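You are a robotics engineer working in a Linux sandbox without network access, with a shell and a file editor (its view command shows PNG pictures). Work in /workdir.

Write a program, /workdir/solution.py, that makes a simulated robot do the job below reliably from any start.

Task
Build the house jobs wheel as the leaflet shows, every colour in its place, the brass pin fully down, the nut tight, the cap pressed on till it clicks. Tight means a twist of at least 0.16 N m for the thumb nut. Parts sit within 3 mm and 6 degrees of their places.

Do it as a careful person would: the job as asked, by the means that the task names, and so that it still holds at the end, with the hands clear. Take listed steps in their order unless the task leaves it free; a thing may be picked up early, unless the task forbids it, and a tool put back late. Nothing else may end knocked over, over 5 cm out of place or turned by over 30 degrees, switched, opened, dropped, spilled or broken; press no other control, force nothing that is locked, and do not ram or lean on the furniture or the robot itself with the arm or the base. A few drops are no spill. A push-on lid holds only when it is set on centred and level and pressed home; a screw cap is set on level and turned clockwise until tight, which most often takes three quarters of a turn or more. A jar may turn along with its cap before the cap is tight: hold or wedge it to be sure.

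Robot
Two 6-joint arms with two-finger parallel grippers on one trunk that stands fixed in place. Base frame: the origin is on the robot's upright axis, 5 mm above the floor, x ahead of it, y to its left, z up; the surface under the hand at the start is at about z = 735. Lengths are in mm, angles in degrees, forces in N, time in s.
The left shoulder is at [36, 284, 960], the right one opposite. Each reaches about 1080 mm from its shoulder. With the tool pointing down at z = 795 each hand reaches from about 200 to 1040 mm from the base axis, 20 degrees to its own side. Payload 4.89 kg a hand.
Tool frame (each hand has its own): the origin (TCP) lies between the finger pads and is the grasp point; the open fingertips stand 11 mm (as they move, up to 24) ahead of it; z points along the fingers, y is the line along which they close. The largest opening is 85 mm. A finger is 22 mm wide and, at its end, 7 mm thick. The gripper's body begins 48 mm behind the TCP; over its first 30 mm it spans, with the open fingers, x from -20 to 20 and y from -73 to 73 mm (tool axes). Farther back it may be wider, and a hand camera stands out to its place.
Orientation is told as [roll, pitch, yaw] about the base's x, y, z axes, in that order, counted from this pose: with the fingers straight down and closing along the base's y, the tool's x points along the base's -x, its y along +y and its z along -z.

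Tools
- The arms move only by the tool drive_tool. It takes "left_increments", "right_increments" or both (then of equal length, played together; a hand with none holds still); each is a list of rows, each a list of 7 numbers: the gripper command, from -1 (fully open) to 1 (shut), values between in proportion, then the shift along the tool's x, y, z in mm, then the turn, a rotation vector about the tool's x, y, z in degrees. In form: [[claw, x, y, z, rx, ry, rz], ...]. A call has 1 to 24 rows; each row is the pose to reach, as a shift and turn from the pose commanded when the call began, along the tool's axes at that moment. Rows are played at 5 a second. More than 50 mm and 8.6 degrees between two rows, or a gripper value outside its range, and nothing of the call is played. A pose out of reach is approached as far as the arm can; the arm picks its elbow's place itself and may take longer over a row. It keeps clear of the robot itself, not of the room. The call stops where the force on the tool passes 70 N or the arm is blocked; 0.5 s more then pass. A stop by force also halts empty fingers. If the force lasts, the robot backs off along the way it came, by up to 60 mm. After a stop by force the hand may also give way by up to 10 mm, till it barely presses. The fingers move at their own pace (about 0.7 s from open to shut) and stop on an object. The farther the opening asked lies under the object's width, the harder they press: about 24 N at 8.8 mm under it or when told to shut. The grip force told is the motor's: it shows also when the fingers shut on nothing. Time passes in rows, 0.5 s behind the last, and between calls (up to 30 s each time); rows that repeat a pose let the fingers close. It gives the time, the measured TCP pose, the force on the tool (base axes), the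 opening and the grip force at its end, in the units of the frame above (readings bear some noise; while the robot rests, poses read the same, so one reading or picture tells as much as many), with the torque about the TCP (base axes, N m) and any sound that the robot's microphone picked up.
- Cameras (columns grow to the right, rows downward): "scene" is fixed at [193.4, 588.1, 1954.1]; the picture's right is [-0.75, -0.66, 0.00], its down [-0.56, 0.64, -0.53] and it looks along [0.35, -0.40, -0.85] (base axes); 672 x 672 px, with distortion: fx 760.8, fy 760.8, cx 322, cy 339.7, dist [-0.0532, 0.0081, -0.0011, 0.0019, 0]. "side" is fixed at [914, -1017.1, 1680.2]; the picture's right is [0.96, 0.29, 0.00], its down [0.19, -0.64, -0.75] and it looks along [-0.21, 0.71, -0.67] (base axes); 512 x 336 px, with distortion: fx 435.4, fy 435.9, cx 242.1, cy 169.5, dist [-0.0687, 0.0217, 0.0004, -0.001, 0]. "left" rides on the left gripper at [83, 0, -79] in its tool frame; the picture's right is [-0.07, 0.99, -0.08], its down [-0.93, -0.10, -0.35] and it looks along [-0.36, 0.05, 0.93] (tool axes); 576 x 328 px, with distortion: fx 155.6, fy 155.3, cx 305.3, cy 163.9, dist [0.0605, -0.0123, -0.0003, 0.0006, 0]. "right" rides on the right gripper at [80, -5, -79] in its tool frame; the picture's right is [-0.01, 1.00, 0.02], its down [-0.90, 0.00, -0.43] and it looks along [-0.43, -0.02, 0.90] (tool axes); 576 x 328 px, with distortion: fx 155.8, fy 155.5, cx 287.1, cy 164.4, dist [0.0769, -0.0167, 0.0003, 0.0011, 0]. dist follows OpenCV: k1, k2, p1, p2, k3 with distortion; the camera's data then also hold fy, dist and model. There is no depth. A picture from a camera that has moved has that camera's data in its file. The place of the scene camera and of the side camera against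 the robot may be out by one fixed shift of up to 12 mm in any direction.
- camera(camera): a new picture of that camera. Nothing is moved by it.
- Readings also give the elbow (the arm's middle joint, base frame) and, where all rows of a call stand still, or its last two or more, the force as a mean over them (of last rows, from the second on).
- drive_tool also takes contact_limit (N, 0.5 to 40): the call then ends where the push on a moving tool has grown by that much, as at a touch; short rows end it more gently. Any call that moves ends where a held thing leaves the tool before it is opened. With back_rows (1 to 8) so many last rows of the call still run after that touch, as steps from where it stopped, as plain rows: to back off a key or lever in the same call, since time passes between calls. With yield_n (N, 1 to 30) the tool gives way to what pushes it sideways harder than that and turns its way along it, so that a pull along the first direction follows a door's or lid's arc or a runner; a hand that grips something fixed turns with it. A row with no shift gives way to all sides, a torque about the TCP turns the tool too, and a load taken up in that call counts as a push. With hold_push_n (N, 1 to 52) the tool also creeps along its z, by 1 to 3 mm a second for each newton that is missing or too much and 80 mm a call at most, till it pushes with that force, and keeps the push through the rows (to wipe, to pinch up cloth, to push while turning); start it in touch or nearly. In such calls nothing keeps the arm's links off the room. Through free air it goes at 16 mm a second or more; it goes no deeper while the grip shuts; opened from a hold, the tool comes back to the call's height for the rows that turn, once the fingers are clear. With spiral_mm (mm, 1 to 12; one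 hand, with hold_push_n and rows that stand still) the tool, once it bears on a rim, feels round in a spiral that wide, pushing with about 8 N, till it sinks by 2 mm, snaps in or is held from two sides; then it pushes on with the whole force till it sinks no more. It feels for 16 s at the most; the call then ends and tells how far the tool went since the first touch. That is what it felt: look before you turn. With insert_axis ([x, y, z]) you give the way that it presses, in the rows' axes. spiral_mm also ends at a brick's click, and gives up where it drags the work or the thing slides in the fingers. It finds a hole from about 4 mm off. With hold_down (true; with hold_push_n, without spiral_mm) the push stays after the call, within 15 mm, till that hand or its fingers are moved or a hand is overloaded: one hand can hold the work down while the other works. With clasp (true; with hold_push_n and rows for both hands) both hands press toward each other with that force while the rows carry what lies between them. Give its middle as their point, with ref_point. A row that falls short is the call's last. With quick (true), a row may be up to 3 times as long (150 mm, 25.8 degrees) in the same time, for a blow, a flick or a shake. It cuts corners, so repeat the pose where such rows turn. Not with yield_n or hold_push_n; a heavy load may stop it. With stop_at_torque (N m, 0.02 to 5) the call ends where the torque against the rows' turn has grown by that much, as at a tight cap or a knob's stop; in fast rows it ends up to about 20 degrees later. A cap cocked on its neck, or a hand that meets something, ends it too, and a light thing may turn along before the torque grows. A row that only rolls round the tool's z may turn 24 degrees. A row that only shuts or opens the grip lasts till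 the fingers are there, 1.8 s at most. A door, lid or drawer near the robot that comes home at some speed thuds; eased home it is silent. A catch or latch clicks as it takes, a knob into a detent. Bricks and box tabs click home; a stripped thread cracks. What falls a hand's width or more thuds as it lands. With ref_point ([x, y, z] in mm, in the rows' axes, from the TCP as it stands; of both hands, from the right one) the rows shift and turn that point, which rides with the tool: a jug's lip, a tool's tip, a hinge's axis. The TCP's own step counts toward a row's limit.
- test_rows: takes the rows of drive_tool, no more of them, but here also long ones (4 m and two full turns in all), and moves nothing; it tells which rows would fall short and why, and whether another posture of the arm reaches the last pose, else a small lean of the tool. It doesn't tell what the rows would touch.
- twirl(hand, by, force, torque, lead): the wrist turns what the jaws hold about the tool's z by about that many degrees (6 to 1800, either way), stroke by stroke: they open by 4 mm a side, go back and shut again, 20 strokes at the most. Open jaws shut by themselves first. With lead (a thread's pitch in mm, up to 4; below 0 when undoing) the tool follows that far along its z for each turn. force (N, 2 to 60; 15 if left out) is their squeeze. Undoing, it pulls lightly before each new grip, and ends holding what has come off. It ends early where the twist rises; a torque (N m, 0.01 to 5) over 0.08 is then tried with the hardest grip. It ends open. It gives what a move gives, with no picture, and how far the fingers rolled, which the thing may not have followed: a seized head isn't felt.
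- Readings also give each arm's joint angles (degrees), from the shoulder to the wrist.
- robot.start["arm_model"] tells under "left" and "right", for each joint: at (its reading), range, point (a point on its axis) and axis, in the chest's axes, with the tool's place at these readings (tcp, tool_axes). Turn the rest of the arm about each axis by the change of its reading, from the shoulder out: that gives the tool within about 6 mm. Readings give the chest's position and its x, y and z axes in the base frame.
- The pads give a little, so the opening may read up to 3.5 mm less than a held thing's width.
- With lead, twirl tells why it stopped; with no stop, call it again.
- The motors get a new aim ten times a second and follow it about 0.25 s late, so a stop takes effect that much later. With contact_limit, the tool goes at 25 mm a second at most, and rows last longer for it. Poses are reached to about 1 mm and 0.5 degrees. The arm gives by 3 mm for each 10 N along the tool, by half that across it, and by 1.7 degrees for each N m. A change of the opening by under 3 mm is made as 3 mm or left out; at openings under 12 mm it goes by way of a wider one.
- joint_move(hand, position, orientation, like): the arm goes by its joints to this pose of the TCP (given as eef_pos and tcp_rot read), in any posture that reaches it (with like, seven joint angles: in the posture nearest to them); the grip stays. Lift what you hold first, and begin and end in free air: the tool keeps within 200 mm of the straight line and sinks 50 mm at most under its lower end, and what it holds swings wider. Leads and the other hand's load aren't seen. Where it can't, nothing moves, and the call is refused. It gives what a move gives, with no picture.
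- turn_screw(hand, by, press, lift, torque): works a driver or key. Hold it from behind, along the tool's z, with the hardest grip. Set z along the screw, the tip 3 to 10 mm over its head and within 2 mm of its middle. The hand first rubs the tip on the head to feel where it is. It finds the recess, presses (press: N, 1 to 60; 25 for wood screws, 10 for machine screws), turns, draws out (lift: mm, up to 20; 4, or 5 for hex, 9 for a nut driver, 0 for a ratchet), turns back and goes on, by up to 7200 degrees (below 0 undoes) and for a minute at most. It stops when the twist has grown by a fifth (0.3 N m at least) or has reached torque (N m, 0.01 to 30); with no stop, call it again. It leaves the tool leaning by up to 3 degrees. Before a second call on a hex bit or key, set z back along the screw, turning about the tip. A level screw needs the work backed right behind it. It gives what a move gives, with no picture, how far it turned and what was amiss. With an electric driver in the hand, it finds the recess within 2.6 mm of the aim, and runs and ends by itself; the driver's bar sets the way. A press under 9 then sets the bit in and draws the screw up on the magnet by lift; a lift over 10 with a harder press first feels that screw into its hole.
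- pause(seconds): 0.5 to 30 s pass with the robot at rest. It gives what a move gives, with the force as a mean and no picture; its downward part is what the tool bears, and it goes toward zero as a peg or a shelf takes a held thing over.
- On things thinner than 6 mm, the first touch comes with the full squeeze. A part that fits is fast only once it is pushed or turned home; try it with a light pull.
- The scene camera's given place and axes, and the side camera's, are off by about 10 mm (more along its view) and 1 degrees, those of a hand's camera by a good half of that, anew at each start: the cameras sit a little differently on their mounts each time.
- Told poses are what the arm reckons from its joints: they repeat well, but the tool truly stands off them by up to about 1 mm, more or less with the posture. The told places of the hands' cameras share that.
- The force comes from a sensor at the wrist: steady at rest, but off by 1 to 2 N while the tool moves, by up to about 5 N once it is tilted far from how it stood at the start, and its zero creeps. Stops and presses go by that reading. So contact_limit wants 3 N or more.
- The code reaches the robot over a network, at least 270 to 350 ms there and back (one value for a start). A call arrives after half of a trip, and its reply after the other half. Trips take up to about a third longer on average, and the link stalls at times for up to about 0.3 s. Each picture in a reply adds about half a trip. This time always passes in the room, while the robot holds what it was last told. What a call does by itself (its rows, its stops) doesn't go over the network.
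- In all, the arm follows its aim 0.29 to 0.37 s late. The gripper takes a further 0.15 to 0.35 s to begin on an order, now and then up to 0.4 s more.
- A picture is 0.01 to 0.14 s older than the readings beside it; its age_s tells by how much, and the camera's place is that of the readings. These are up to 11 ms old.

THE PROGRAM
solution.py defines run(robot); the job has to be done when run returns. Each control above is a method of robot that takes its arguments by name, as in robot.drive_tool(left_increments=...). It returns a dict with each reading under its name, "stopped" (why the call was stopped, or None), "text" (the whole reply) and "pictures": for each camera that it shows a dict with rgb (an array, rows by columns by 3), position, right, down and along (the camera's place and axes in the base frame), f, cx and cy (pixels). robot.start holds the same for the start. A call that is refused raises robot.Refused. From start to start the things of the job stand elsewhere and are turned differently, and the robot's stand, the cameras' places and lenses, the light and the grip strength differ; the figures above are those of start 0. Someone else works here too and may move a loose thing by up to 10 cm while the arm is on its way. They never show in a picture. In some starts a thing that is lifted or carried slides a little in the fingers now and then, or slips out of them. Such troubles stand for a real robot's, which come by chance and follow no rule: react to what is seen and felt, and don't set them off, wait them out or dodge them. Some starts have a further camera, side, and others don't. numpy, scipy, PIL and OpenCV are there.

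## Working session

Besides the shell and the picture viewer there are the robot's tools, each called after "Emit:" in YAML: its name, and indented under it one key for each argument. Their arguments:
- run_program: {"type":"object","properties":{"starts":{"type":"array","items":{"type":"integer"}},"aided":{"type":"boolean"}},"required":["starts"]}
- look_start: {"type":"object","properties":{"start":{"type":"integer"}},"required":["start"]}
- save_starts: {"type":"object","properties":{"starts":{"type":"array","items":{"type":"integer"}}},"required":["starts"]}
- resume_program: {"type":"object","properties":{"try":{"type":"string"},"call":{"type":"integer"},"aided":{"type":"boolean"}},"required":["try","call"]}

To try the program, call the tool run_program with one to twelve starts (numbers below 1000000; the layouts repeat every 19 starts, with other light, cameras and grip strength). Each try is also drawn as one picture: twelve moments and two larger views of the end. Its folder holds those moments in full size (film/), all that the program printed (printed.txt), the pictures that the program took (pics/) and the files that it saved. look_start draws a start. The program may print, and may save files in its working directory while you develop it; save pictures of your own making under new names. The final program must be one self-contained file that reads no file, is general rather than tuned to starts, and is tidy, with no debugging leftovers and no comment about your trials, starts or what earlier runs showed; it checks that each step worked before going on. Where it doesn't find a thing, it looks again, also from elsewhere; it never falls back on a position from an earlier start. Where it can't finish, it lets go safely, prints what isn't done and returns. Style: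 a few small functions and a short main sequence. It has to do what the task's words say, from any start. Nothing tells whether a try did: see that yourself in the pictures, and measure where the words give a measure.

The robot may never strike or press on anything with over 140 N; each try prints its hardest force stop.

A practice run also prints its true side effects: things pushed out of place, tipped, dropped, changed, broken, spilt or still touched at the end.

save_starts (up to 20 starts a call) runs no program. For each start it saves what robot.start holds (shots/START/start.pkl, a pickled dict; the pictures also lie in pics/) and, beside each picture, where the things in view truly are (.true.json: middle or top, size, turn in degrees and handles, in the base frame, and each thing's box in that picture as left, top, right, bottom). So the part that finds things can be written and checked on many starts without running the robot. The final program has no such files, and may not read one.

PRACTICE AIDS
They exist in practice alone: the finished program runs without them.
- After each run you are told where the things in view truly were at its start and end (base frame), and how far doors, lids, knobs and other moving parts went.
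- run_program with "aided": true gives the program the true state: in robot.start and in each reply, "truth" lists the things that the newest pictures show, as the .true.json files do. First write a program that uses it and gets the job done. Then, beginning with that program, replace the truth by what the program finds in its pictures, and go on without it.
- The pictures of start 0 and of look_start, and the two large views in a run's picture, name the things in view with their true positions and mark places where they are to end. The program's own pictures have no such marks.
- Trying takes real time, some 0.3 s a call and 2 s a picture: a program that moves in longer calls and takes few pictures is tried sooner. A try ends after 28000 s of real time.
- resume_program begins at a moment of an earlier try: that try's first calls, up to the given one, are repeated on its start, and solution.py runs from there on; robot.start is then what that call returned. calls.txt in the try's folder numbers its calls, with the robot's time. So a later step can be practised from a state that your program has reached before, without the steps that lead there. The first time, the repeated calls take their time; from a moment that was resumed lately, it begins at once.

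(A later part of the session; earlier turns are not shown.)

View /workdir/v/a.png

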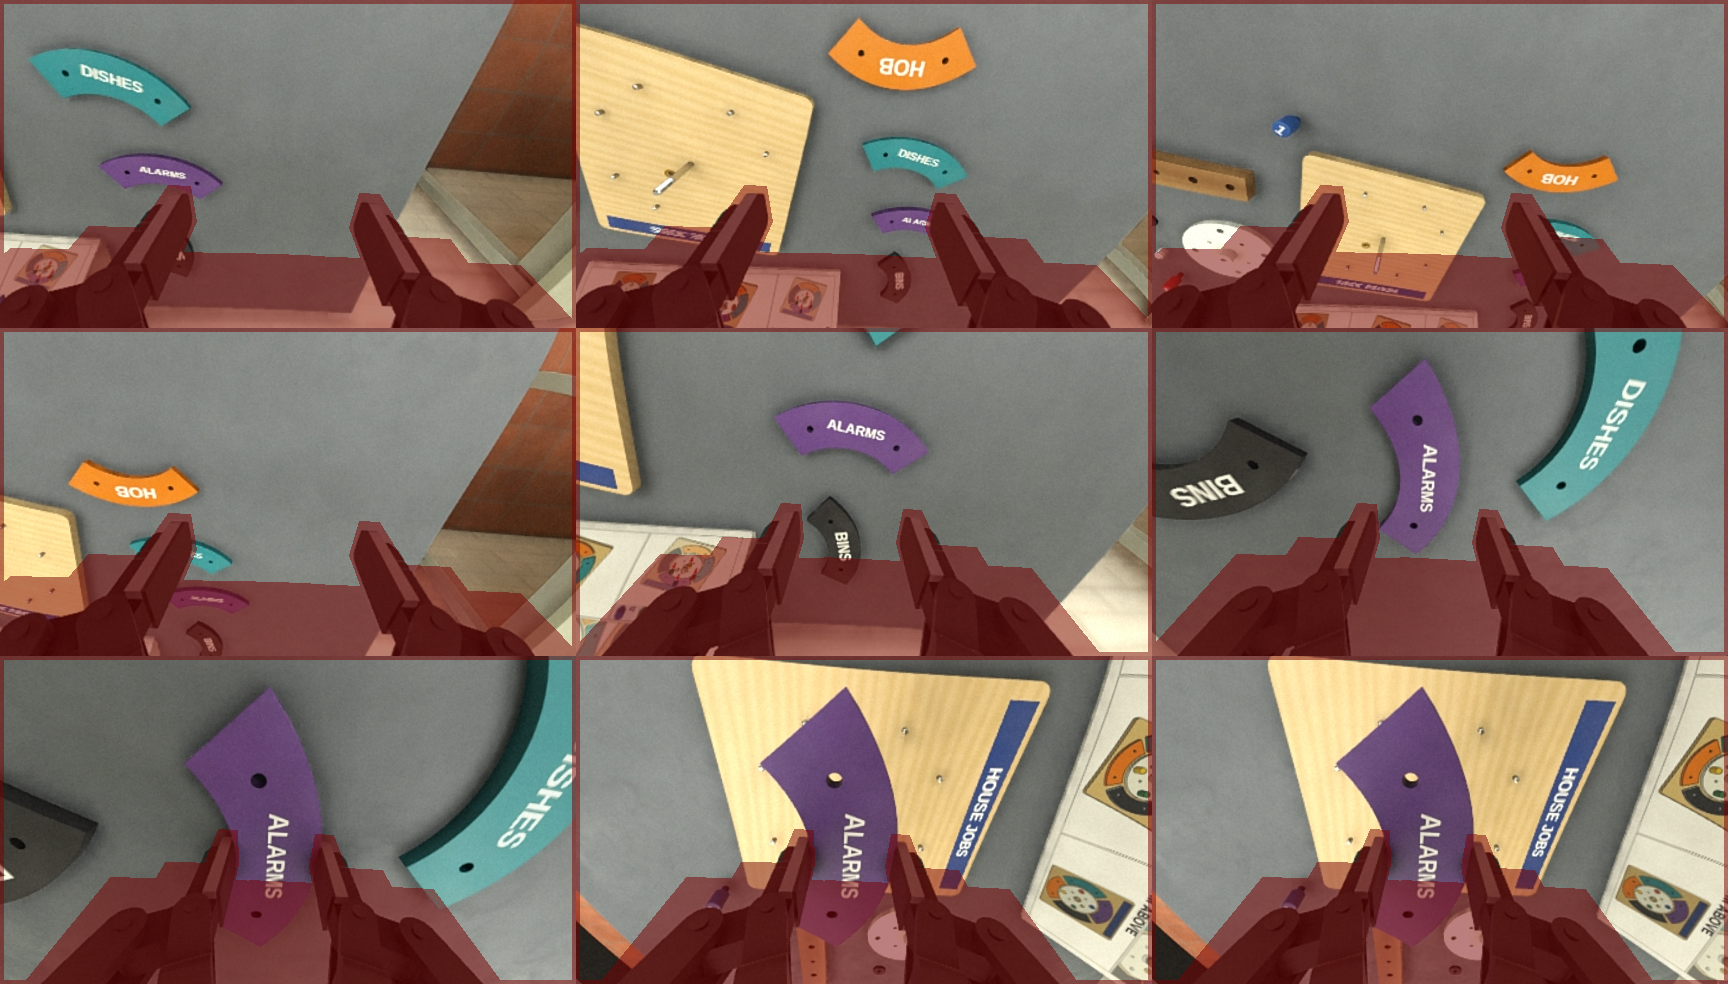

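```bash
cd /workdir/dev && wc -l sol.py tail.py && sed -n 1,420p sol.py
```

```text
  837 sol.py
   42 tail.py
  879 total
"""Builds the house jobs wheel that the leaflet shows.

Lengths are in mm and angles in degrees. A pose is a 4 x 4 matrix; a thing's pose also holds its scale, so that
drawing sizes apply within it. A hand's z points from the TCP to the wrist, and its camera sits on its -x side.
"""
from collections import namedtuple
from itertools import permutations, product

import cv2
import numpy as np
from numpy.linalg import inv, norm
from scipy.ndimage import gaussian_filter1d
from scipy.optimize import least_squares
from scipy.spatial.transform import Rotation

UP = np.array([0, 0, 1.0])
X, Y, Z, ROLL, PITCH, YAW, SCALE = range(7)
QUARTERS = np.arange(4) * 90
TRAVEL = 150  # height of the TCP over the table between two places
REACH = 795  # longest stretch from the shoulder to the wrist
SLACK = 12  # how much wider than a part the fingers open
HEELS = [[-105, 0, 62], [55, 0, 75]]  # the corners of the hand that come lowest when it leans


class Trouble(Exception):
    """A step could not be done."""


# ---------------------------------------------------------------- geometry

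def frame(at=(0, 0, 0), yaw=0, pitch=0):
    (cy, cp), (sy, sp) = np.cos(np.radians([yaw, pitch])), np.sin(np.radians([yaw, pitch]))
    return np.array([[cy * cp, -sy, cy * sp, at[0]], [sy * cp, cy, sy * sp, at[1]], [-sp, 0, cp, at[2]], [0, 0, 0, 1]])


def nudge(amounts, axes=range(6)):
    """The change of pose by these amounts along these axes; SCALE counts in percent."""
    change = np.zeros(7)
    change[list(axes)] = amounts
    pose = frame(change[:3])
    pose[:3, :3] = cv2.Rodrigues(np.radians(change[3:6]))[0] * (1 + change[SCALE] / 100)
    return pose


def difference(start, end):
    """The shift and rotation vector that lead from one pose to another, in the first one's axes."""
    change = inv(start) @ end
    return np.r_[change[:3, 3], Rotation.from_matrix(change[:3, :3]).as_rotvec(degrees=True)]


def raised(pose, height):
    return frame(height * UP) @ pose


def apply(pose, points):
    return np.asarray(points) @ pose[:3, :3].T + pose[:3, 3]


def heading(pose):
    return np.degrees(np.arctan2(pose[1, 0], pose[0, 0]))


def unit(vectors):
    return vectors / (norm(vectors, axis=-1, keepdims=True) + 1e-9)


def polar(radius, angle, z=0):
    return np.stack(np.broadcast_arrays(radius * np.cos(np.radians(angle)), radius * np.sin(np.radians(angle)), z), -1)


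def circle(radius, z=0, corners=24):
    return polar(radius, np.arange(corners) * 360 / corners, z)


def oblong(near, far, half_width, z=0):
    return np.array([[near, -half_width, z], [far, -half_width, z], [far, half_width, z], [near, half_width, z]])


def grid(centre, half, step):
    ticks = [np.arange(-span, span + step / 2, step) for span in np.broadcast_to(half, 2)]
    return np.stack(np.meshgrid(*ticks, [0]), -1)[:, :, 0] + centre


def tip(opening):
    """How far the fingertips stand ahead of the TCP."""
    return np.sqrt(57 ** 2 - (opening / 2 - 6) ** 2) - 32.9


def hand_boxes(opening):
    """The lowest and the highest corners of boxes round one half of a hand: pad, finger, links, camera and wrist."""
    half, end = opening / 2, -tip(opening)
    return np.array([[[-11, half, end], [-14, half, end + 28], [-20, -9, end + 42], [-105, -9, 62], [-55, -9, 125]],
                     [[11, half + 8, 40], [14, half + 22, 60], [20, half + 32, 80], [55, 45, 125], [55, 55, 300]]])


def room(pose, opening, points):
    """How far a hand at this pose stays from the nearest of the points."""
    (low, high), local = hand_boxes(opening), apply(inv(pose), points)[:, None]
    local[..., Y] = abs(local[..., Y])
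    beyond = np.maximum(low - local, local - high)
    return (norm(beyond.clip(0), axis=-1) + beyond.max(-1).clip(None, 0)).min(initial=np.inf)


# ---------------------------------------------------------------- the kit

# Colours are log ratios to the grey table. Hues: angle, tolerance, strength. Greys: least, most, usual lightness.
HUES = {'teal': (-176, 20, .7), 'blue': (-145, 20, .7), 'purple': (-78, 35, .4), 'red': (3, 22, 1),
        'orange': (36, 16, 1.1), 'yellow': (50, 22, 1.1), 'green': (120, 35, .45), 'wood': (45, 28, .36)}
GREYS = {'white': (.2, 9, .45), 'grey': (-.1, .6, .2), 'black': (-9, -.15, -.35)}
CHROMA = np.exp(2j * np.pi / 3 * np.arange(3))


def tint(colour):
    """The channel weights that make this colour stand out."""
    if colour in GREYS:
        return np.full(3, 1 / 3 / GREYS[colour][2])
    hue, _, strength = HUES[colour]
    return (CHROMA / np.exp(1j * np.radians(hue))).real / strength


def looks(colour, shades):
    chroma, light = shades @ CHROMA, shades.mean(-1)
    if colour in GREYS:
        return (abs(chroma) < .22) & (light > GREYS[colour][0]) & (light < GREYS[colour][1])
    hue, tolerance, strength = HUES[colour]
    return (abs(np.angle(chroma / np.exp(1j * np.radians(hue)), deg=True)) < tolerance) & (abs(chroma) > .4 * strength)


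def loop(corners, wall=0, hole=False):
    """Segments round a top face, which lies to their left. An end holds x, y, z, normal, wall height and hole."""
    sides = zip(corners, np.roll(corners, -1, 0))
    points = np.concatenate([np.linspace(a, b, int(norm(b - a) / 10) + 1, endpoint=False) for a, b in sides])
    normals = unit(np.cross(np.roll(points, -1, 0) - np.roll(points, 1, 0), UP)[:, :2])
    ends = np.c_[points, normals, np.tile([wall, hole], (len(points), 1))]
    return np.stack([ends, np.roll(ends, -1, 0)], 1)


def holes(radius, centres):
    return np.concatenate([loop(circle(radius, 0, 8)[::-1] + centre, hole=True) for centre in centres])


def turns(step, span=360):
    return [frame(yaw=yaw) for yaw in range(0, span, step)]


# A way in which a thing rests: its outline, the step and the variants to seek it with, the height of the fingertips
# and the yaws of the hand to take it with, and the thing's own upright frame.
Shape = namedtuple('Shape', 'colour outline step variants low yaws upright',
                   defaults=(2, [frame()], 1.5, range(0, 360, 15), frame()))
# A part: its shapes, its width in the grip, its height, how deep it goes on, and the turns that it may end in.
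Part = namedtuple('Part', 'shapes width height depth turns force', defaults=(turns(15), 0))


def lying(colour, radius, stem_radius, stem, length, held_at):
    side = np.array([[0, -stem_radius], [stem, -stem_radius], [stem, -radius], [length, -radius]]) - [held_at, 0]
    corners = np.c_[np.r_[side, side[::-1] * [1, -1]], np.full(8, radius)]
    corners = np.linspace(corners, np.roll(corners, -1, 0), 3, endpoint=False, axis=1).reshape(-1, 3)
    return Shape(colour, loop(corners), 2, turns(12), yaws=(0, 180), upright=frame([-held_at, 0, radius], 0, 90))


ARC, MID = np.linspace(-41, 41, 19), np.array([102.2, 0, 0])
PLATE = np.r_[loop(np.r_[polar(125.2, ARC, 9.3), polar(79.2, -ARC, 9.3)] - MID, 7),
              holes(3.4, polar(MID[0], np.array([-27, 27]), 9.3) - MID)]
WHEEL = np.r_[loop(circle(73.2, 8.2, 48)), holes(5.6, polar(56, QUARTERS, 8.2)), holes(3.6, polar(36, QUARTERS + 45, 8.2))]
PLATES, PEGS = ('teal', 'black', 'orange', 'purple'), ('blue', 'green', 'yellow', 'red')
PARTS = {
    **{f'{colour} plate': Part([Shape(colour, PLATE, 4, turns(6), yaws=(90, 270))], 45.6, 9, 7, [frame()])
       for colour in PLATES},
    'spacer': Part([Shape('grey', np.r_[loop(circle(15, 8.8)), holes(4.9, [8.8 * UP])])], 30, 9, 60.6),
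    'wheel': Part([Shape('white', WHEEL, 3, turns(5, 90), 10)], 26, 22, 51.6, turns(90)),
    'pin': Part([Shape('yellow', loop(circle(6.4, 38.2, 16), 13), 1.5, low=26.5), lying('yellow', 6.4, 2.6, 25, 38, 28)],
                13.4, 38, 25),
    'washer': Part([Shape('black', loop(circle(13.1, 4.6), 4), low=1)], 26, 5, 29.6),
    'nut': Part([Shape('yellow', np.r_[loop(circle(13.6, 13.8), 6), holes(4.5, [13.5 * UP])], low=4)], 27, 14, 16.6),
    'cap': Part([Shape('white', loop(circle(7.8, 12, 16)), 1.5, low=2)], 15, 15, 9, force=50),
    **{f'{colour} peg': Part([Shape(colour, loop(circle(9.8, 33.8), 21), low=14), lying(colour, 9.8, 4.5, 9, 34, 23)],
                             20, 34, 8, force=30) for colour in PEGS},
}
# The board's frame lies on its top at the post, with x toward the banner. Its bare wood is a square round the post.
RIM = loop(oblong(-135, 165, 135))
WOOD = Shape('wood', loop(oblong(-135, 135, 135)), 8, turns(3, 90))
BOARD = Shape('wood', np.r_[RIM[(abs(RIM.mean(1)[:, :2] - [15, 0]) < [138, 123]).any(1)],
                            loop(oblong(132.6, 158.2, 119.5, 1)[::-1])], 5, turns(90))
# The leaflet's frame lies at the middle of its front edge, from which the page rises with its drawing of the board.
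SLOPE = frame(pitch=-60)
PANEL = SLOPE @ frame([45.3, -130, 0]) @ np.diag([.247, .247, .247, 1])
PAGE = loop(apply(SLOPE, oblong(0, 330, 220)))
LEAFLET = Shape('white', np.r_[PAGE[PAGE[:, :, Z].max(1) < 85], loop(apply(PANEL, oblong(-135, 165, 135))[::-1])], 5,
                [nudge(change, [YAW, SCALE]) for change in product(range(-24, 25, 3), range(-16, 10, 2))])
DRAWING = Shape('black', RIM, 5, turns(90))


# ---------------------------------------------------------------- seeing

def camera_pose(picture):
    pose = frame(picture['position'])
    pose[:3, :3] = Rotation.from_matrix(np.transpose([picture[k] for k in ('right', 'down', 'along')])).as_matrix()
    return pose


def silhouette(outline, poses, eye):
    """The outline's segments at these poses; where a wall faces the eye, they run along its foot."""
    to_eye = unit((inv(poses) @ [*eye, 1])[..., None, None, :2] - outline[..., :2])
    drop = outline[..., 5] * (.5 + 2 * (to_eye * outline[..., 3:5]).sum(-1)).clip(0, 1)
    points = outline[..., :3] - drop[..., None] * UP
    return points @ np.swapaxes(poses[..., None, :3, :3], -1, -2) + poses[..., None, None, :3, 3]


class View:
    """A picture from a hand's camera."""

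    def __init__(self, picture, hand, mount, opening, table, leaflet):
        self.lens, self.hand, self.mount, self.leaflet = picture, hand, mount, leaflet
        self.rgb = picture['rgb'].astype(np.float32)
        self.clear = np.pad(np.ones(np.subtract(self.rgb.shape[:2], 8), np.uint8), 4)
        for low, high, side in ((*box, side) for box in zip(*hand_boxes(opening)[:, :3]) for side in (1, -1)):
            self.hide(apply(hand, np.array(list(product(*zip(low - 1, high + 1)))) * [1, side, 1]))
        spots = grid([680, 0, table], (330, 660), 15).reshape(-1, 3)
        colours = self.pixels(self.project(spots[None]))[0][self.sees(spots)].clip(0) + 8
        plain = colours[abs(np.log(colours) @ CHROMA) < .22]
        self.grey = np.median(plain if len(plain) > 9 else self.rgb.reshape(-1, 3) + 8, 0)

    @property
    def eye(self):
        return (self.hand @ self.mount)[:3, 3]

    def project(self, points):
        lens, (k1, k2, p1, p2) = self.lens, self.lens['dist'][:4]
        local = apply(inv(self.hand @ self.mount), points)
        flat = local[..., :2] / local[..., 2:].clip(1)
        r2 = (flat ** 2).sum(-1, keepdims=True).clip(0, (.6 * self.rgb.shape[1] / lens['f']) ** 2)
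        gain = 1 + k1 * r2 + k2 * r2 ** 2 + 2 * (flat @ [[p2], [p1]]).clip(-.1, .1)
        return (flat * gain + r2 * [p2, p1]) * [lens['f'], lens['fy']] + [lens['cx'], lens['cy']]

    def pixels(self, where):
        return cv2.remap(self.rgb, where.astype(np.float32), None, cv2.INTER_CUBIC, borderValue=(np.nan,) * 3)

    def shades(self, where):
        return np.log((self.pixels(where).clip(0) + 8) / self.grey)

    def hide(self, corners):
        cv2.fillConvexPoly(self.clear, cv2.convexHull(np.int32(self.project(corners).round())), 0)

    def sees(self, points):
        """Which of the points lie in the picture, neither behind the fingers nor behind the leaflet."""
        where = np.int32(self.project(points).round().clip(0, np.subtract(self.clear.shape[::-1], 1)))
        seen = self.clear[where[..., 1], where[..., 0]] > 0
        if self.leaflet is not None:
            eye, ends = (apply(inv(self.leaflet @ SLOPE), p) for p in (self.eye, points))
            through = eye + (ends - eye) * eye[Z] / (eye[Z] - ends[..., Z:])
            seen &= (ends[..., Z] > 0) | (through[..., X] < -3) | (abs(through[..., Y]) > 223)
        return seen

    def across(self, segments):
        """The segments' middles and outward normals in the picture."""
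        ends = self.project(segments)
        return ends.mean(-2), unit((ends[..., 1, :] - ends[..., 0, :])[..., ::-1] * [-1, 1])

    def contrast(self, shape, poses):
        """How well the shape stands out at each pose, from 0 to 1."""
        middles, normals = self.across(silhouette(shape.outline, poses, self.eye))
        normals *= (.6 + .8 * shape.step * self.lens['f'] / norm(poses[:, :3, 3] - self.eye, axis=1))[:, None, None]
        inside, outside = self.shades(middles - normals), self.shades(middles + normals)
        steps = np.nan_to_num(np.tanh(2 * (inside - outside) @ tint(shape.colour)))
        return (steps.clip(0) * looks(shape.colour, inside)).mean(1)

    def edges(self, shape, pose, reach):
        """Seeks each segment's edge within reach pixels: the segments found, their spots and normals, the count seen."""
        segments = silhouette(shape.outline, pose, self.eye)
        (middles, normals), seen = self.across(segments), self.sees(segments.mean(1))
        steps = np.arange(-reach - 1.5, reach + 1.6, .5)
        tints = np.where(shape.outline[:, :1, 6:], tint('white'), (2, 1.4, -.6) if shape is BOARD else tint(shape.colour))
        lines = (self.pixels(middles[:, None] + steps[:, None] * normals[:, None]) / self.grey * tints).sum(-1)
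        falls = np.nan_to_num(-gaussian_filter1d(lines, 1.2, order=1, mode='nearest'))
        best = falls[:, 3:-3].argmax(1) + 3
        before, peak, after = (falls[np.arange(len(best)), best + i] for i in (-1, 0, 1))
        seen &= np.isfinite(lines[:, len(steps) // 2])
        found = seen & (peak > np.maximum(before, after)) & (np.minimum(before, after) > .02)
        offsets = steps[best] + .25 * (before - after) / np.minimum(before - 2 * peak + after, -1e-6)
        return shape.outline[found], (middles + offsets[:, None] * normals)[found], normals[found], seen.sum()


def candidates(views, shape, places, scale, allowed):
    """Rough scores and poses on a grid of places, from how the shape's top face shows in the views laid together."""
    tops = places + UP * scale * shape.outline[0, 0, Z]
    alike, strength, count = np.zeros((3, *places.shape[:2]), np.float32)
    for view in views:
        near = np.ix_(abs(tops[:, 0, Y] - view.eye[Y]) < 420, abs(tops[0, :, X] - view.eye[X]) < 420)
        if tops[near].size:
            shades, seen = np.nan_to_num(view.shades(view.project(tops[near]))), view.sees(tops[near])
            alike[near] = np.maximum(alike[near], seen & looks(shape.colour, shades))
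            strength[near] += seen * np.tanh(shades @ tint(shape.colour))
            count[near] += seen
    for variant in shape.variants:
        variant = variant @ np.diag([scale, scale, scale, 1])
        rim, normals = shape.outline[:, 0, :2] / shape.step, shape.outline[:, 0, 3:5]
        cells = np.int32(np.round([rim - normals, rim + normals] @ variant[:2, :2].T))
        inner, outer = kernels = np.zeros((2, *[2 * abs(cells).max() + 1] * 2))
        for kernel, ring in zip(kernels, cells):
            np.add.at(kernel, tuple(ring.T[::-1] + len(kernel) // 2), 1 / len(ring))
        cover = cv2.filter2D(alike, -1, inner, borderType=cv2.BORDER_CONSTANT) * allowed
        scores = cover * cv2.filter2D(strength / count.clip(1), -1, inner - outer, borderType=cv2.BORDER_CONSTANT)
        likely = (cover > .4) & (scores > .05)
        yield scores[likely], variant + np.pad(places[likely][..., None], ((0, 0), (0, 1), (3, 0)))


def search(views, shape, places, scale=1, allowed=True):
    """Where on a grid of places the views show the shape best: a score and a pose."""
    scores, poses = map(np.concatenate, zip(*candidates(views, shape, places, scale, allowed)))
    if not len(poses):
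        return 0, frame(places.mean((0, 1)))
    for keep, stride in ((10000, len(shape.outline) // 12), (1000, 1)):
        poses = poses[np.argsort(-scores)[:keep]]
        sums, counts = np.zeros(len(poses)), np.full(len(poses), .3)
        for view in views:
            tops = poses[:, :3, 3] + UP * scale * shape.outline[0, 0, Z]
            seen = view.sees(tops) & (norm(tops - view.eye, axis=1) < 520)
            if seen.any():
                sums[seen] += view.contrast(shape._replace(outline=shape.outline[::stride]), poses[seen])
                counts[seen] += 1
        scores = sums / counts
    return scores.max(), poses[scores.argmax()]


def fit(views, shape, place, unknowns, reaches):
    """Lays the shape at place(x) on the views' edges: the pose, and for each view the share of edges that agree."""
    def misses(x):
        pose = place(x)
        return [((view.project(silhouette(outline, pose, view.eye).mean(1)) - spots) * normals).sum(1)
                for view, (outline, spots, normals, _) in zip(views, edges)]

    x = np.zeros(unknowns)
    for reach in reaches:
        edges = [view.edges(shape, place(x), reach) for view in views]
        x = x + least_squares(lambda step: np.concatenate([*misses(x + step), .02 * step]), 0 * x,
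                              loss='cauchy', f_scale=reach / 4, max_nfev=15).x
    return place(x), np.array([np.sum(abs(miss) < 1.2) / max(edge[3], 8) for miss, edge in zip(misses(x), edges)])


def refine(views, shape, pose, axes=(), reaches=(3, 2)):
    """Fits the shape's place on its level, its yaw if it has one, and any further axes."""
    axes = [X, Y, *axes] + [YAW] * (len(shape.variants) > 1)
    return fit(views, shape, lambda x: pose @ nudge(x, axes), len(axes), (1.5 * shape.step, *reaches))


def calibrate(views, board, mount):
    """Fits the board's pose and the camera's mount to the views together."""
    def place(x):
        for view in views:
            view.mount = mount @ nudge(x[5:])
        return board @ nudge(x[:5], [X, Y, Z, YAW, SCALE])

    for shape, reaches in ((BOARD._replace(), (25, 15, 8)), (BOARD, (4, 2))):
        board, shares = fit(views, shape, place, 11, reaches)
        mount = views[0].mount
    return shares.min(), board, mount


def colour_order(view, drawing, colours, radius, size):
    """The order of four colours round the drawing's post, anticlockwise from the banner, or None if it is unclear."""
    def chroma(spots):
        return np.median(view.shades(view.project(apply(drawing, spots))), 1) @ CHROMA

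    seen = chroma(polar(radius, QUARTERS)[:, None] + circle(size)) - chroma(polar(170, np.r_[70:110, 250:290])[None])
    misfit = {colour: abs(np.angle(seen / np.exp(1j * np.radians(HUES[colour][0])))) if colour in HUES else 3 * abs(seen)
              for colour in colours}
    worst, order = min((norm([misfit[c][i] for i, c in enumerate(order)]), order) for order in permutations(colours))
    log('drawing', abs(seen), worst, order)
    return order if worst < 1.2 else None


def clutter(view, shape, pose):
    """Points of the things that stand round a part."""
    own = np.zeros(view.rgb.shape[:2], np.uint8)
    rim = shape.outline[shape.outline[:, 0, 6] == 0, 0]
    for share in (0, .5, 1):
        cv2.fillPoly(own, [np.int32(view.project(apply(pose, np.c_[rim[:, :2] + 5 * rim[:, 3:5], share * rim[:, Z]])) + .5)], 1)
    layers = [grid(pose[:3, 3] - 8 * UP, 120, 3).reshape(-1, 3)]
    while len(layers) < 4 and len(layers[-1]):
        points = layers[-1] + 10 * UP
        where = view.project(points[None])
        shades, mine = view.shades(where)[0], cv2.remap(own, np.float32(where), None, cv2.INTER_NEAREST)[0]
        thing = (abs(shades @ CHROMA) > .2) | (abs(shades.mean(-1) + .12) > .3)
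        layers.append(points[thing & (mine == 0) & view.sees(points) & view.sees(points + 12 * view.hand[:3, X])])
    return np.concatenate(layers[1:])


# ---------------------------------------------------------------- moving

class Hand:
    """An arm with its gripper and its camera. It keeps its own estimate of the board, which shares the arm's errors."""

    def __init__(self, robot, side):
        self.robot, self.side, self.sign = robot, side, 1 if side == 'left' else -1
        self.base = np.add(robot.start['chest position'], robot.start['arm_model'][side]['point'][0])
        self.read(robot.start)
        self.aim, self.opening, self.table, self.board, self.leaflet = self.pose, 85, 737, None, None
        self.mount = self.told_mount = inv(self.pose) @ camera_pose(robot.start['pictures'][side])

    def read(self, reply):
        self.reply, self.width = reply, reply[f'{self.side}_gripper_width']
        self.pose = frame(reply[f'{self.side}_eef_pos'])
        self.pose[:3, :3] = Rotation.from_euler('xyz', reply[f'{self.side}_tcp_rot'], degrees=True).as_matrix()

    @property
    def scale(self):
        return norm(self.board[:3, X])

    def posture(self, pose):
        """How far the arm stretches at this pose, and the roll of its last joint."""
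        wrist, offset = pose[:3, 3] + 242 * pose[:3, Z] - self.base, -127 * self.sign
        bearing = np.arctan2(wrist[Y], wrist[X]) - np.arcsin(offset / max(128, norm(wrist[:2])))
        sideways = np.array([-np.sin(bearing), np.cos(bearing), 0])
        ahead = unit(np.cross(sideways, pose[:3, Z]))
        roll = np.degrees(np.arctan2(-ahead @ pose[:3, Y], ahead @ pose[:3, X]))
        return norm(wrist - 100 * ahead - offset * sideways), roll

    def cost(self, pose, opening, things, floor):
        """How awkward a pose is among the points of things, over a floor; infinite if it can't be taken."""
        stretch, roll = self.posture(pose)
```

```bash
cd /workdir/dev && sed -n '420,$p' sol.py
```

```text
        stretch, roll = self.posture(pose)
        if not 160 < stretch < REACH or abs(roll) > 168 or apply(pose, HEELS)[:, Z].min() < floor + 6:
            return np.inf
        page_gap = room(pose, opening, apply(self.leaflet @ SLOPE, grid([165, 0, 0], (165, 220), 22).reshape(-1, 3)))
        gap = min(room(pose, opening, things), page_gap - 12)
        return max(0, 10 - gap) ** 2 + abs(roll) / 30 + 40 * norm(pose[:2, Z]) if page_gap > 6 else np.inf

    def safe(self, pose):
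        """The pose, drawn back toward the shoulder till it is in reach and free to turn before the leaflet."""
        while self.posture(pose)[0] > REACH or (self.leaflet is not None and apply(
                inv(self.leaflet @ SLOPE) @ pose, [0 * UP, 200 * UP])[:, Z].min() < 110):
            pose = frame(10 * unit((self.base - pose[:3, 3]) * [1, 1, 0])) @ pose
        return pose

    def between(self, start, end, share):
        """A pose on the way between two others that turns the wrist the way round that its joint allows."""
        pose = (1 - share) * start + share * end
        pose[:3, :3] = Rotation.align_vectors([pose[:3, Z]], [UP])[0].as_matrix()
        roll = (1 - share) * self.posture(start)[1] + share * self.posture(end)[1]
        return pose @ frame(yaw=roll - self.posture(pose)[1])

    def drive(self, poses, **options):
        """Plays the poses as rows, and tells whether they ran to their end."""
        for first in range(0, len(poses), 24):
            rows = [[1 - self.opening / 42.5, *difference(self.aim, pose) * [-1, 1, -1, -1, 1, -1]]
                    for pose in poses[first:first + 24]]
            self.read(self.robot.drive_tool(**{f'{self.side}_increments': np.array(rows).tolist()}, **options))
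            self.aim = poses[first + len(rows) - 1]
            if self.reply['stopped'] or 'hold_push_n' in options or norm(difference(self.aim, self.pose)) > 6:
                self.aim = self.pose
                return False
        return True

    def follow(self, corners):
        """Moves briskly through the corners."""
        poses = []
        for start, end in zip([self.aim, *corners], corners):
            way = [self.between(start, end, share) for share in np.linspace(0, 1, 9)]
            steps = norm(np.reshape([difference(*pair) for pair in zip(way, way[1:])], (8, 2, 3)), axis=2)
            if steps.max() > .02:
                rows = int(8 * (steps / [44, 7.6]).max()) + 1
                poses += [self.between(start, end, (row + 1) / rows) for row in range(rows)] + [end]
        if not self.drive(poses or [self.aim]):
            raise Trouble(f'the {self.side} arm was held up')

    def go(self, pose):
        """Travels to a pose: up, across before the leaflet, and down."""
        start, end = (raised(p, max(0, self.table + TRAVEL - p[Z, 3])) for p in (self.aim, pose))
        corners = [start, self.safe(start), self.safe(end), end]
        self.follow([corner for corner in corners if self.posture(corner)[0] < REACH + 5] + [pose])

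    def slide(self, pose, pace, limit=4):
        """Moves straight by pace mm a row, and stops at a touch."""
        rows = int(norm(pose[:3, 3] - self.aim[:3, 3]) / pace) + 1
        self.drive([self.between(self.aim, pose, (row + 1) / rows) for row in range(rows)], contact_limit=limit)

    def lower(self, height, pace):
        self.slide(raised(self.aim, height - self.aim[Z, 3]), pace)

    def push(self, force, rows=8, **options):
        """Presses straight down."""
        self.drive([self.aim] * rows, hold_push_n=force, insert_axis=(self.aim[Z, :3] * [1, -1, 1]).tolist(), **options)

    def grip(self, opening):
        self.opening = opening
        self.drive([self.aim] * 2)

    def park(self):
        self.go(frame([430, 462 * self.sign, self.table + 300]))

    def look(self):
        picture = self.robot.camera(camera=self.side)['pictures'][self.side]
        self.pose = camera_pose(picture) @ inv(self.told_mount)
        lag = difference(self.aim, self.pose)
        self.aim = self.aim @ nudge(lag - .7 * lag.clip(-.6, .6))
        return View(picture, self.pose, self.mount, self.width, self.table, self.leaflet)

    def look_at(self, point, yaw, pitch, distance):
        """A picture with the point a little ahead of the camera, at this distance."""
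        self.go(self.safe(frame(point, yaw, pitch) @ frame([80 - .12 * distance, 0, distance - 79])))
        return self.look()


class Bench:
    """The two hands, of which one works at a time, the latest pictures of the table, and what has been built."""

    def __init__(self, robot):
        self.left, self.right = Hand(robot, 'left'), Hand(robot, 'right')
        self.hand, self.views, self.built = self.left, [], {}

    def use(self, hand):
        if hand is not self.hand:
            self.hand.park()
            self.hand = hand
        return hand

    def assembly(self):
        """Points of the post and of the parts round it, in the board's frame."""
        points = [circle(4, z, 6) for z in range(30, 61, 10)]
        for name, seat in self.built.items():
            points += [apply(seat, circle(PARTS[name].width / 2, PARTS[name].height, 12))]
        return np.concatenate(points)


# ---------------------------------------------------------------- finding

def find_board(hand):
    """Finds the board and calibrates the hand's camera on it."""
    for x, y in ((640, 0), (560, 0), (660, 80), (660, -80), (500, 0)):
        hand.go(frame([x, y, hand.table + 310]))
        score, wood = search([hand.look()], WOOD, grid([680, 0, hand.table + 14], 320, WOOD.step))
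        if score > .25:
            views = [hand.look_at(wood[:3, 3] - [15, 0, 0], yaw - 25 * hand.sign, pitch, distance) for yaw, pitch, distance
                     in ((0, -25, 230), (-90, 15, 230), (-60, -15, 210), (0, 0, 210), (70, -15, 210), (100, 15, 230))]
            wood = search(views, WOOD, grid(wood[:3, 3], 320, WOOD.step))[1]
            share, board, mount = max((calibrate(views, wood @ turn, hand.mount) for turn in turns(90)), key=lambda f: f[0])
            log('calibrated', score, share, board[:3, 3], heading(board), '%.4f' % norm(board[:3, 0]), difference(hand.told_mount, mount))
            if share > .8:
                hand.board, hand.mount, hand.table = board, mount, apply(board, -14 * UP)[Z]
                for view in views:
                    view.mount = mount
                return views
    raise Trouble('the board was not found')


def read_leaflet(hand, views):
    """Finds the leaflet and reads the orders of the plates and of the pegs from it."""
    middle = hand.board[:3, 3] * [1, 1, 0] + hand.table * UP
    for aside in (0, -80, 80, 0):
        views = [*views, hand.look_at(middle + [80, aside, 0], 0, -15, 310)]
        score, leaflet = search(views, LEAFLET, grid(middle + [250, 0, 3.5], 320, LEAFLET.step))
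        if score > .3:
            hand.leaflet, shares = refine(views, LEAFLET, leaflet, [SCALE])
            drawing = hand.leaflet @ PANEL
            pose = frame(drawing[:3, 3], heading(hand.leaflet), -46) @ frame([52, 0, 56])
            hand.go(pose if hand.posture(pose)[0] < REACH else hand.safe(pose))
            view = hand.look()
            view.leaflet = None
            drawing, share = refine([view], DRAWING, drawing, [SCALE])
            log('leaflet', score, shares, hand.leaflet[:3, 3], heading(hand.leaflet), 440 * norm(hand.leaflet[:3, 0]), share)
            orders = colour_order(view, drawing, PLATES, 102, 12), colour_order(view, drawing, PEGS, 56, 4)
            if share > .75 and all(orders):
                return orders
        views, hand.leaflet = [], hand.go(hand.safe(raised(hand.aim, 50)))
    raise Trouble('the leaflet could not be read')


def survey(hand, shift=0):
    """Pictures of the hand's half of the table."""
    views, (x, y, _), hand.opening = [], hand.board[:3, 3], 85
    for ahead, aside, pitch in ((x + 60, 0, -15), (x + 75, 280, 0), (x + 185, 470, -20), (640, 470, 0), (560, 200, 0),
                                (420, 60, 0), (420, 430, 0)):
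        hand.go(hand.safe(frame([ahead - shift, y + hand.sign * (aside + shift), hand.table + 190], 0, pitch)))
        views.append(hand.look())
    return views


def best_match(views, shapes, centre, half, scale, allowed):
    """The score, pose and shape of the best match for any of the shapes round a centre."""
    grids = [grid(centre, half, shape.step) for shape in shapes]
    return max(((*search(views, shape, places, scale, allowed(places)), shape) for shape, places in zip(shapes, grids)),
               key=lambda match: match[0])


def look_over(bench, point, opening):
    """A picture from above a point on the table, by the hand that suits it."""
    hand = bench.use(bench.left if point[Y] + 140 * bench.hand.sign > 0 else bench.right)
    poses = [frame(point, yaw, pitch) @ frame([20, aside, TRAVEL])
             for yaw, pitch, aside in product((0, -30, 30), range(0, -41, -10), (0, -50, 50))]
    costs = [hand.cost(pose, opening, np.empty((0, 3)), hand.table + 50) + abs(apply(inv(pose), point)[Y]) / 5 for pose in poses]
    hand.opening = opening
    hand.go(poses[np.argmin(costs)] if min(costs) < np.inf else hand.safe(poses[0]))
    return hand.look()


def find_part(bench, name):
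    """Finds a loose part and looks at it from above: its shape, its pose and the picture."""
    def allowed(places):
        on_board = (abs(apply(inv(bench.hand.board), places)[..., :2] - [15, 0]) < [150, 135]).all(-1)
        return ~np.any([on_board] + [norm(places - spot, axis=-1) < 15 for spot in tried], 0)

    part, scale = PARTS[name], bench.hand.scale
    for shift in (None, 40, -40):
        if shift:
            bench.views = [view for hand in sorted((bench.left, bench.right), key=lambda h: h is not bench.hand)
                           for view in survey(bench.use(hand), shift)]
        tried = []
        while len(tried) < 3:
            score, guess, _ = best_match(bench.views, part.shapes, [690, 0, bench.hand.table], (440, 760), scale, allowed)
            if score < .25:
                break
            view = look_over(bench, guess[:3, 3], part.width * scale + SLACK)
            near, pose, shape = best_match([view], part.shapes, [*guess[:2, 3], bench.hand.table], 180, scale, allowed)
            pose, share = refine([view], shape, pose) if near > .3 else (guess, 0)
            log('seek', name, score, guess[:2, 3], near, pose[:2, 3], share, 'lying' * (shape is not part.shapes[0]))
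            if share > .7 and norm(pose[:2, 3] - guess[:2, 3]) > 25:
                view = look_over(bench, pose[:3, 3], part.width * scale + SLACK)
                pose, share = refine([view], shape, pose)
            if share > .7:
                return shape, pose, view
            tried.append(guess[:3, 3])
    raise Trouble(f'the {name} was not found')


def find_seat(hand, name, seat, held):
    """Looks at the board, with the hand turned as it will put the part on, and tells where the part is to sit."""
    for distance in (140, 170, 220):
        pose = hand.board @ seat @ inv(held)
        pose[:3, 3] = hand.board[:3, 3]
        pose = pose @ frame([-40, 0, distance])
        hand.go(hand.safe(raised(pose, max(0, hand.table + TRAVEL - pose[Z, 3]))))
        view = hand.look()
        if name == 'wheel':
            view.hide(apply(view.hand @ held, circle(78, 4)))
        board, share = refine([view], BOARD, hand.board)
        log('board', share, difference(hand.board, board)[[X, Y, YAW]])
        if share < .8:
            score, wood = search([view], WOOD, grid(hand.board[:3, 3], 320, WOOD.step), hand.scale)
            if score > .1:
                hand.board = max((refine([view], BOARD, wood @ turn) for turn in turns(90)),
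                                 key=lambda f: f[0][:3, X] @ hand.board[:3, X])[0]
            continue
        hand.board = board
        if name == 'pin' or 'peg' in name:
            wheel, share = refine([view], PARTS['wheel'].shapes[0], board @ frame(9 * UP))
            log('wheel', share, difference(board, wheel)[[X, Y, YAW]])
            board = wheel @ frame(-9 * UP) if share > .6 else board
        return board @ seat
    raise Trouble('the board was lost from sight')


# ---------------------------------------------------------------- handling

def grasp(part, shape, pose, yaw, pitch):
    """The hand's pose that takes a part with its lowest fingertip corner at the shape's height."""
    scale, off_centre = norm(pose[:3, X]), np.clip(pitch / 2, -7, 7)
    height = shape.low * scale + (11 - abs(off_centre)) * abs(np.sin(np.radians(pitch)))
    return frame(pose[:3, 3] + height * UP, heading(pose) + yaw, pitch) @ frame([-off_centre, 0, tip(part.width * scale)])


def plan(bench, part, shape, pose, view, seat):
    """The yaw and pitch to take a part with, and the turn to put it on with, that leave the hand the most room."""
    hand, things, opening = bench.hand, clutter(view, shape, pose), part.width * bench.hand.scale + SLACK
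    built, options = apply(hand.board, bench.assembly()), []
    built = built[built[:, Z] > apply(hand.board @ seat, (shape.low + 1) * UP)[Z]]
    for yaw, pitch in product(shape.yaws, (0, *range(-35, 36, 10)) if shape is part.shapes[0] else range(-60, 61, 5)):
        taking = grasp(part, shape, pose, yaw, pitch)
        if hand.posture(raised(taking, hand.table + TRAVEL - taking[Z, 3]))[0] < REACH:
            options.append((hand.cost(taking, opening, things, pose[Z, 3]), yaw, pitch))
    least, best = np.inf, None
    for cost, yaw, pitch in sorted(options):
        grip = inv(pose @ shape.upright) @ grasp(part, shape, pose, yaw, pitch)
        for turn in part.turns if cost < least else []:
            putting = hand.board @ seat @ turn @ grip
            total = cost + hand.cost(putting, opening, built, hand.board[Z, 3] + 9)
            if total < least and hand.posture(raised(putting, hand.table + TRAVEL - putting[Z, 3]))[0] < REACH:
                least, best = total, (yaw, pitch, turn)
    log('plan', least, min(options, default=0), best and (best[0] + heading(pose), best[1], heading(best[2])))
    if best is None:
        raise Trouble('a part lies out of reach')
    return best


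def in_hand(hand, shape, held):
    view = hand.look()
    pose, share = refine([view], shape, view.hand @ held, reaches=(5, 3, 2))
    log('in hand', share, difference(view.hand @ held, pose)[[X, Y, YAW]], (inv(view.hand) @ pose - held)[:3, 3], hand.width)
    return inv(view.hand) @ pose, share


def pick(hand, part, shape, pose, view, yaw, pitch):
    """Looks at the part once more from close by and takes it: its pose in the hand's frame."""
    taking = grasp(part, shape, pose, yaw, pitch)
    hand.go(raised(taking, 58 - shape.low))
    views = [view, hand.look()]
    lifted, shares = refine(views, shape, pose, [Z])
    log('close', shares, difference(pose, lifted))
    pose, shares = (lifted, shares) if 3.5 < lifted[Z, 3] - pose[Z, 3] < 20 else refine(views, shape, pose)
    if shares.min() < .6:
        raise Trouble('the part has moved')
    check('part', pose)
    taking = grasp(part, shape, pose, yaw, pitch)
    hand.follow([raised(taking, 46 - shape.low)])
    hand.slide(taking, 4)
    if hand.pose[Z, 3] > taking[Z, 3] + 2.5:
        raise Trouble('the fingers met something')
    hand.grip(0)
    held = inv(hand.pose) @ pose
    held[Y, 3] = 0
    return held


def check_grip(hand, part):
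    if abs(hand.width + 1 - part.width * hand.scale) > 3:
        raise Trouble('the part is not in the hand')


def insert(hand, part, goal):
    """Lowers the part on to its seat, feeling for the way in where it catches."""
    for height, pace in ((goal[Z, 3] + part.depth * hand.scale - 5, 2), (goal[Z, 3] - 1, 3.5)):
        hand.lower(height, pace)
        if hand.pose[Z, 3] > height + 2.5:
            hand.push(15 if part.force else 7, 5)
        if hand.pose[Z, 3] > height + 2.5:
            hand.push(max(10, part.force), 2, spiral_mm=3)
        log('insert', hand.pose[:3, 3] - goal[:3, 3])
        if hand.pose[Z, 3] > height + 3.5:
            return False
    if part.force:
        hand.push(part.force)
    return True


def put(hand, name, shape, held, seat):
    """Carries the part to the board and puts it on its seat."""
    part = PARTS[name]
    in_hand(hand, shape, held)
    for _ in range(3):
        check_grip(hand, part)
        place = find_seat(hand, name, seat, held @ shape.upright) @ inv(shape.upright)
        check_grip(hand, part)
        seen, share = in_hand(hand, shape, held)
        if len(part.turns) < 5 and share > .7:
            held = seen
        above = part.depth * hand.scale
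        hand.go(raised(place @ inv(held), above + 8))
        check_grip(hand, part)
        in_hand(hand, shape, held)
        check('held', hand.pose @ held @ shape.upright)
        hand.follow([raised(place @ inv(held), above + 4)])
        if insert(hand, part, place @ inv(held)):
            return
    raise Trouble(f'the {name} would not go on')


def tighten(hand, seat):
    """Runs the nut down the post, stroke by stroke, till it is tight."""
    width, lead = PARTS['nut'].width * hand.scale, 1.25 * hand.scale
    pose = frame(apply(hand.board @ seat, 3.5 * UP) + tip(width) * UP)
    pose = pose @ frame(yaw=161 - hand.posture(pose)[1])
    hand.go(raised(pose, 30))
    hand.look()
    hand.slide(pose, 4)
    for _ in range(12):
        hand.grip(0)
        for _ in range(2):
            if not hand.drive([hand.aim @ frame(-lead * turn / 360 * UP, -turn) for turn in np.arange(1, 15) * 11.5],
                              stop_at_torque=.25):
                log('tight', hand.pose[Z, 3] - pose[Z, 3])
                hand.grip(width + SLACK)
                return
        hand.grip(width + SLACK)
        for _ in range(2):
            hand.drive([hand.aim @ frame(yaw=turn) for turn in np.arange(1, 8) * 23])
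        hand.look()
        check('held', hand.pose)
    raise Trouble('the nut did not come tight')


def fit_part(bench, name, seat):
    """Finds a part, puts it on its seat in the board's frame and sees that it sits there."""
    part = PARTS[name]
    for _ in range(4):
        log('=====', name)
        shape, pose, view = find_part(bench, name)
        hand = bench.hand
        try:
            yaw, pitch, turn = plan(bench, part, shape, pose, view, seat)
            put(hand, name, shape, pick(hand, part, shape, pose, view, yaw, pitch), seat @ turn)
        except Trouble as trouble:
            log('TROUBLE', trouble)
            if hand.opening == 0 and hand.width > 4:
                hand.go(raised(grasp(part, shape, pose, yaw, pitch), 20))
                hand.lower(hand.aim[Z, 3] - 20, 3)
            hand.grip(max(hand.width, part.width) + SLACK)
            continue
        hand.grip(part.width * hand.scale + SLACK)
        hand.go(raised(hand.aim, 75))
        pose, share = refine([hand.look()], part.shapes[0], hand.board @ seat)
        log('sits', share, difference(hand.board @ seat, pose)[[X, Y, YAW]])
        check('part', hand.board @ seat)
        if name == 'nut':
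            tighten(hand, seat)
        bench.built[name] = seat
        return
    raise Trouble(f'the {name} could not be fitted')


def steps(plates, pegs):
    """The parts in the leaflet's order, each with its seat in the board's frame."""
    return {**{f'{colour} plate': turn @ frame(MID) for colour, turn in zip(plates, turns(90))},
            'spacer': frame(), 'wheel': frame(9 * UP), 'pin': frame(polar(36, -45, -8)), 'washer': frame(31 * UP),
            'nut': frame(44.5 * UP), 'cap': frame(51 * UP),
            **{f'{colour} peg': turn @ frame([56, 0, 9]) for colour, turn in zip(pegs, turns(90))}}


def run(robot):
    bench = Bench(robot)
    try:
        hand = bench.use(bench.right)
        plates, pegs = read_leaflet(hand, find_board(hand))
        bench.views, bench.left.leaflet = survey(hand), hand.leaflet
        find_board(bench.use(bench.left))
        bench.views += survey(bench.left)
        for name, seat in steps(plates, pegs).items():
            fit_part(bench, name, seat)
    except (Trouble, robot.Refused) as trouble:
        print(f'Not done: {", ".join(name for name in PARTS if name not in bench.built)} ({trouble}).')
        bench.hand.grip(min(85, bench.hand.width + SLACK))
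    bench.hand.park()


def log(*words):
    pass


def check(*words):
    pass
```

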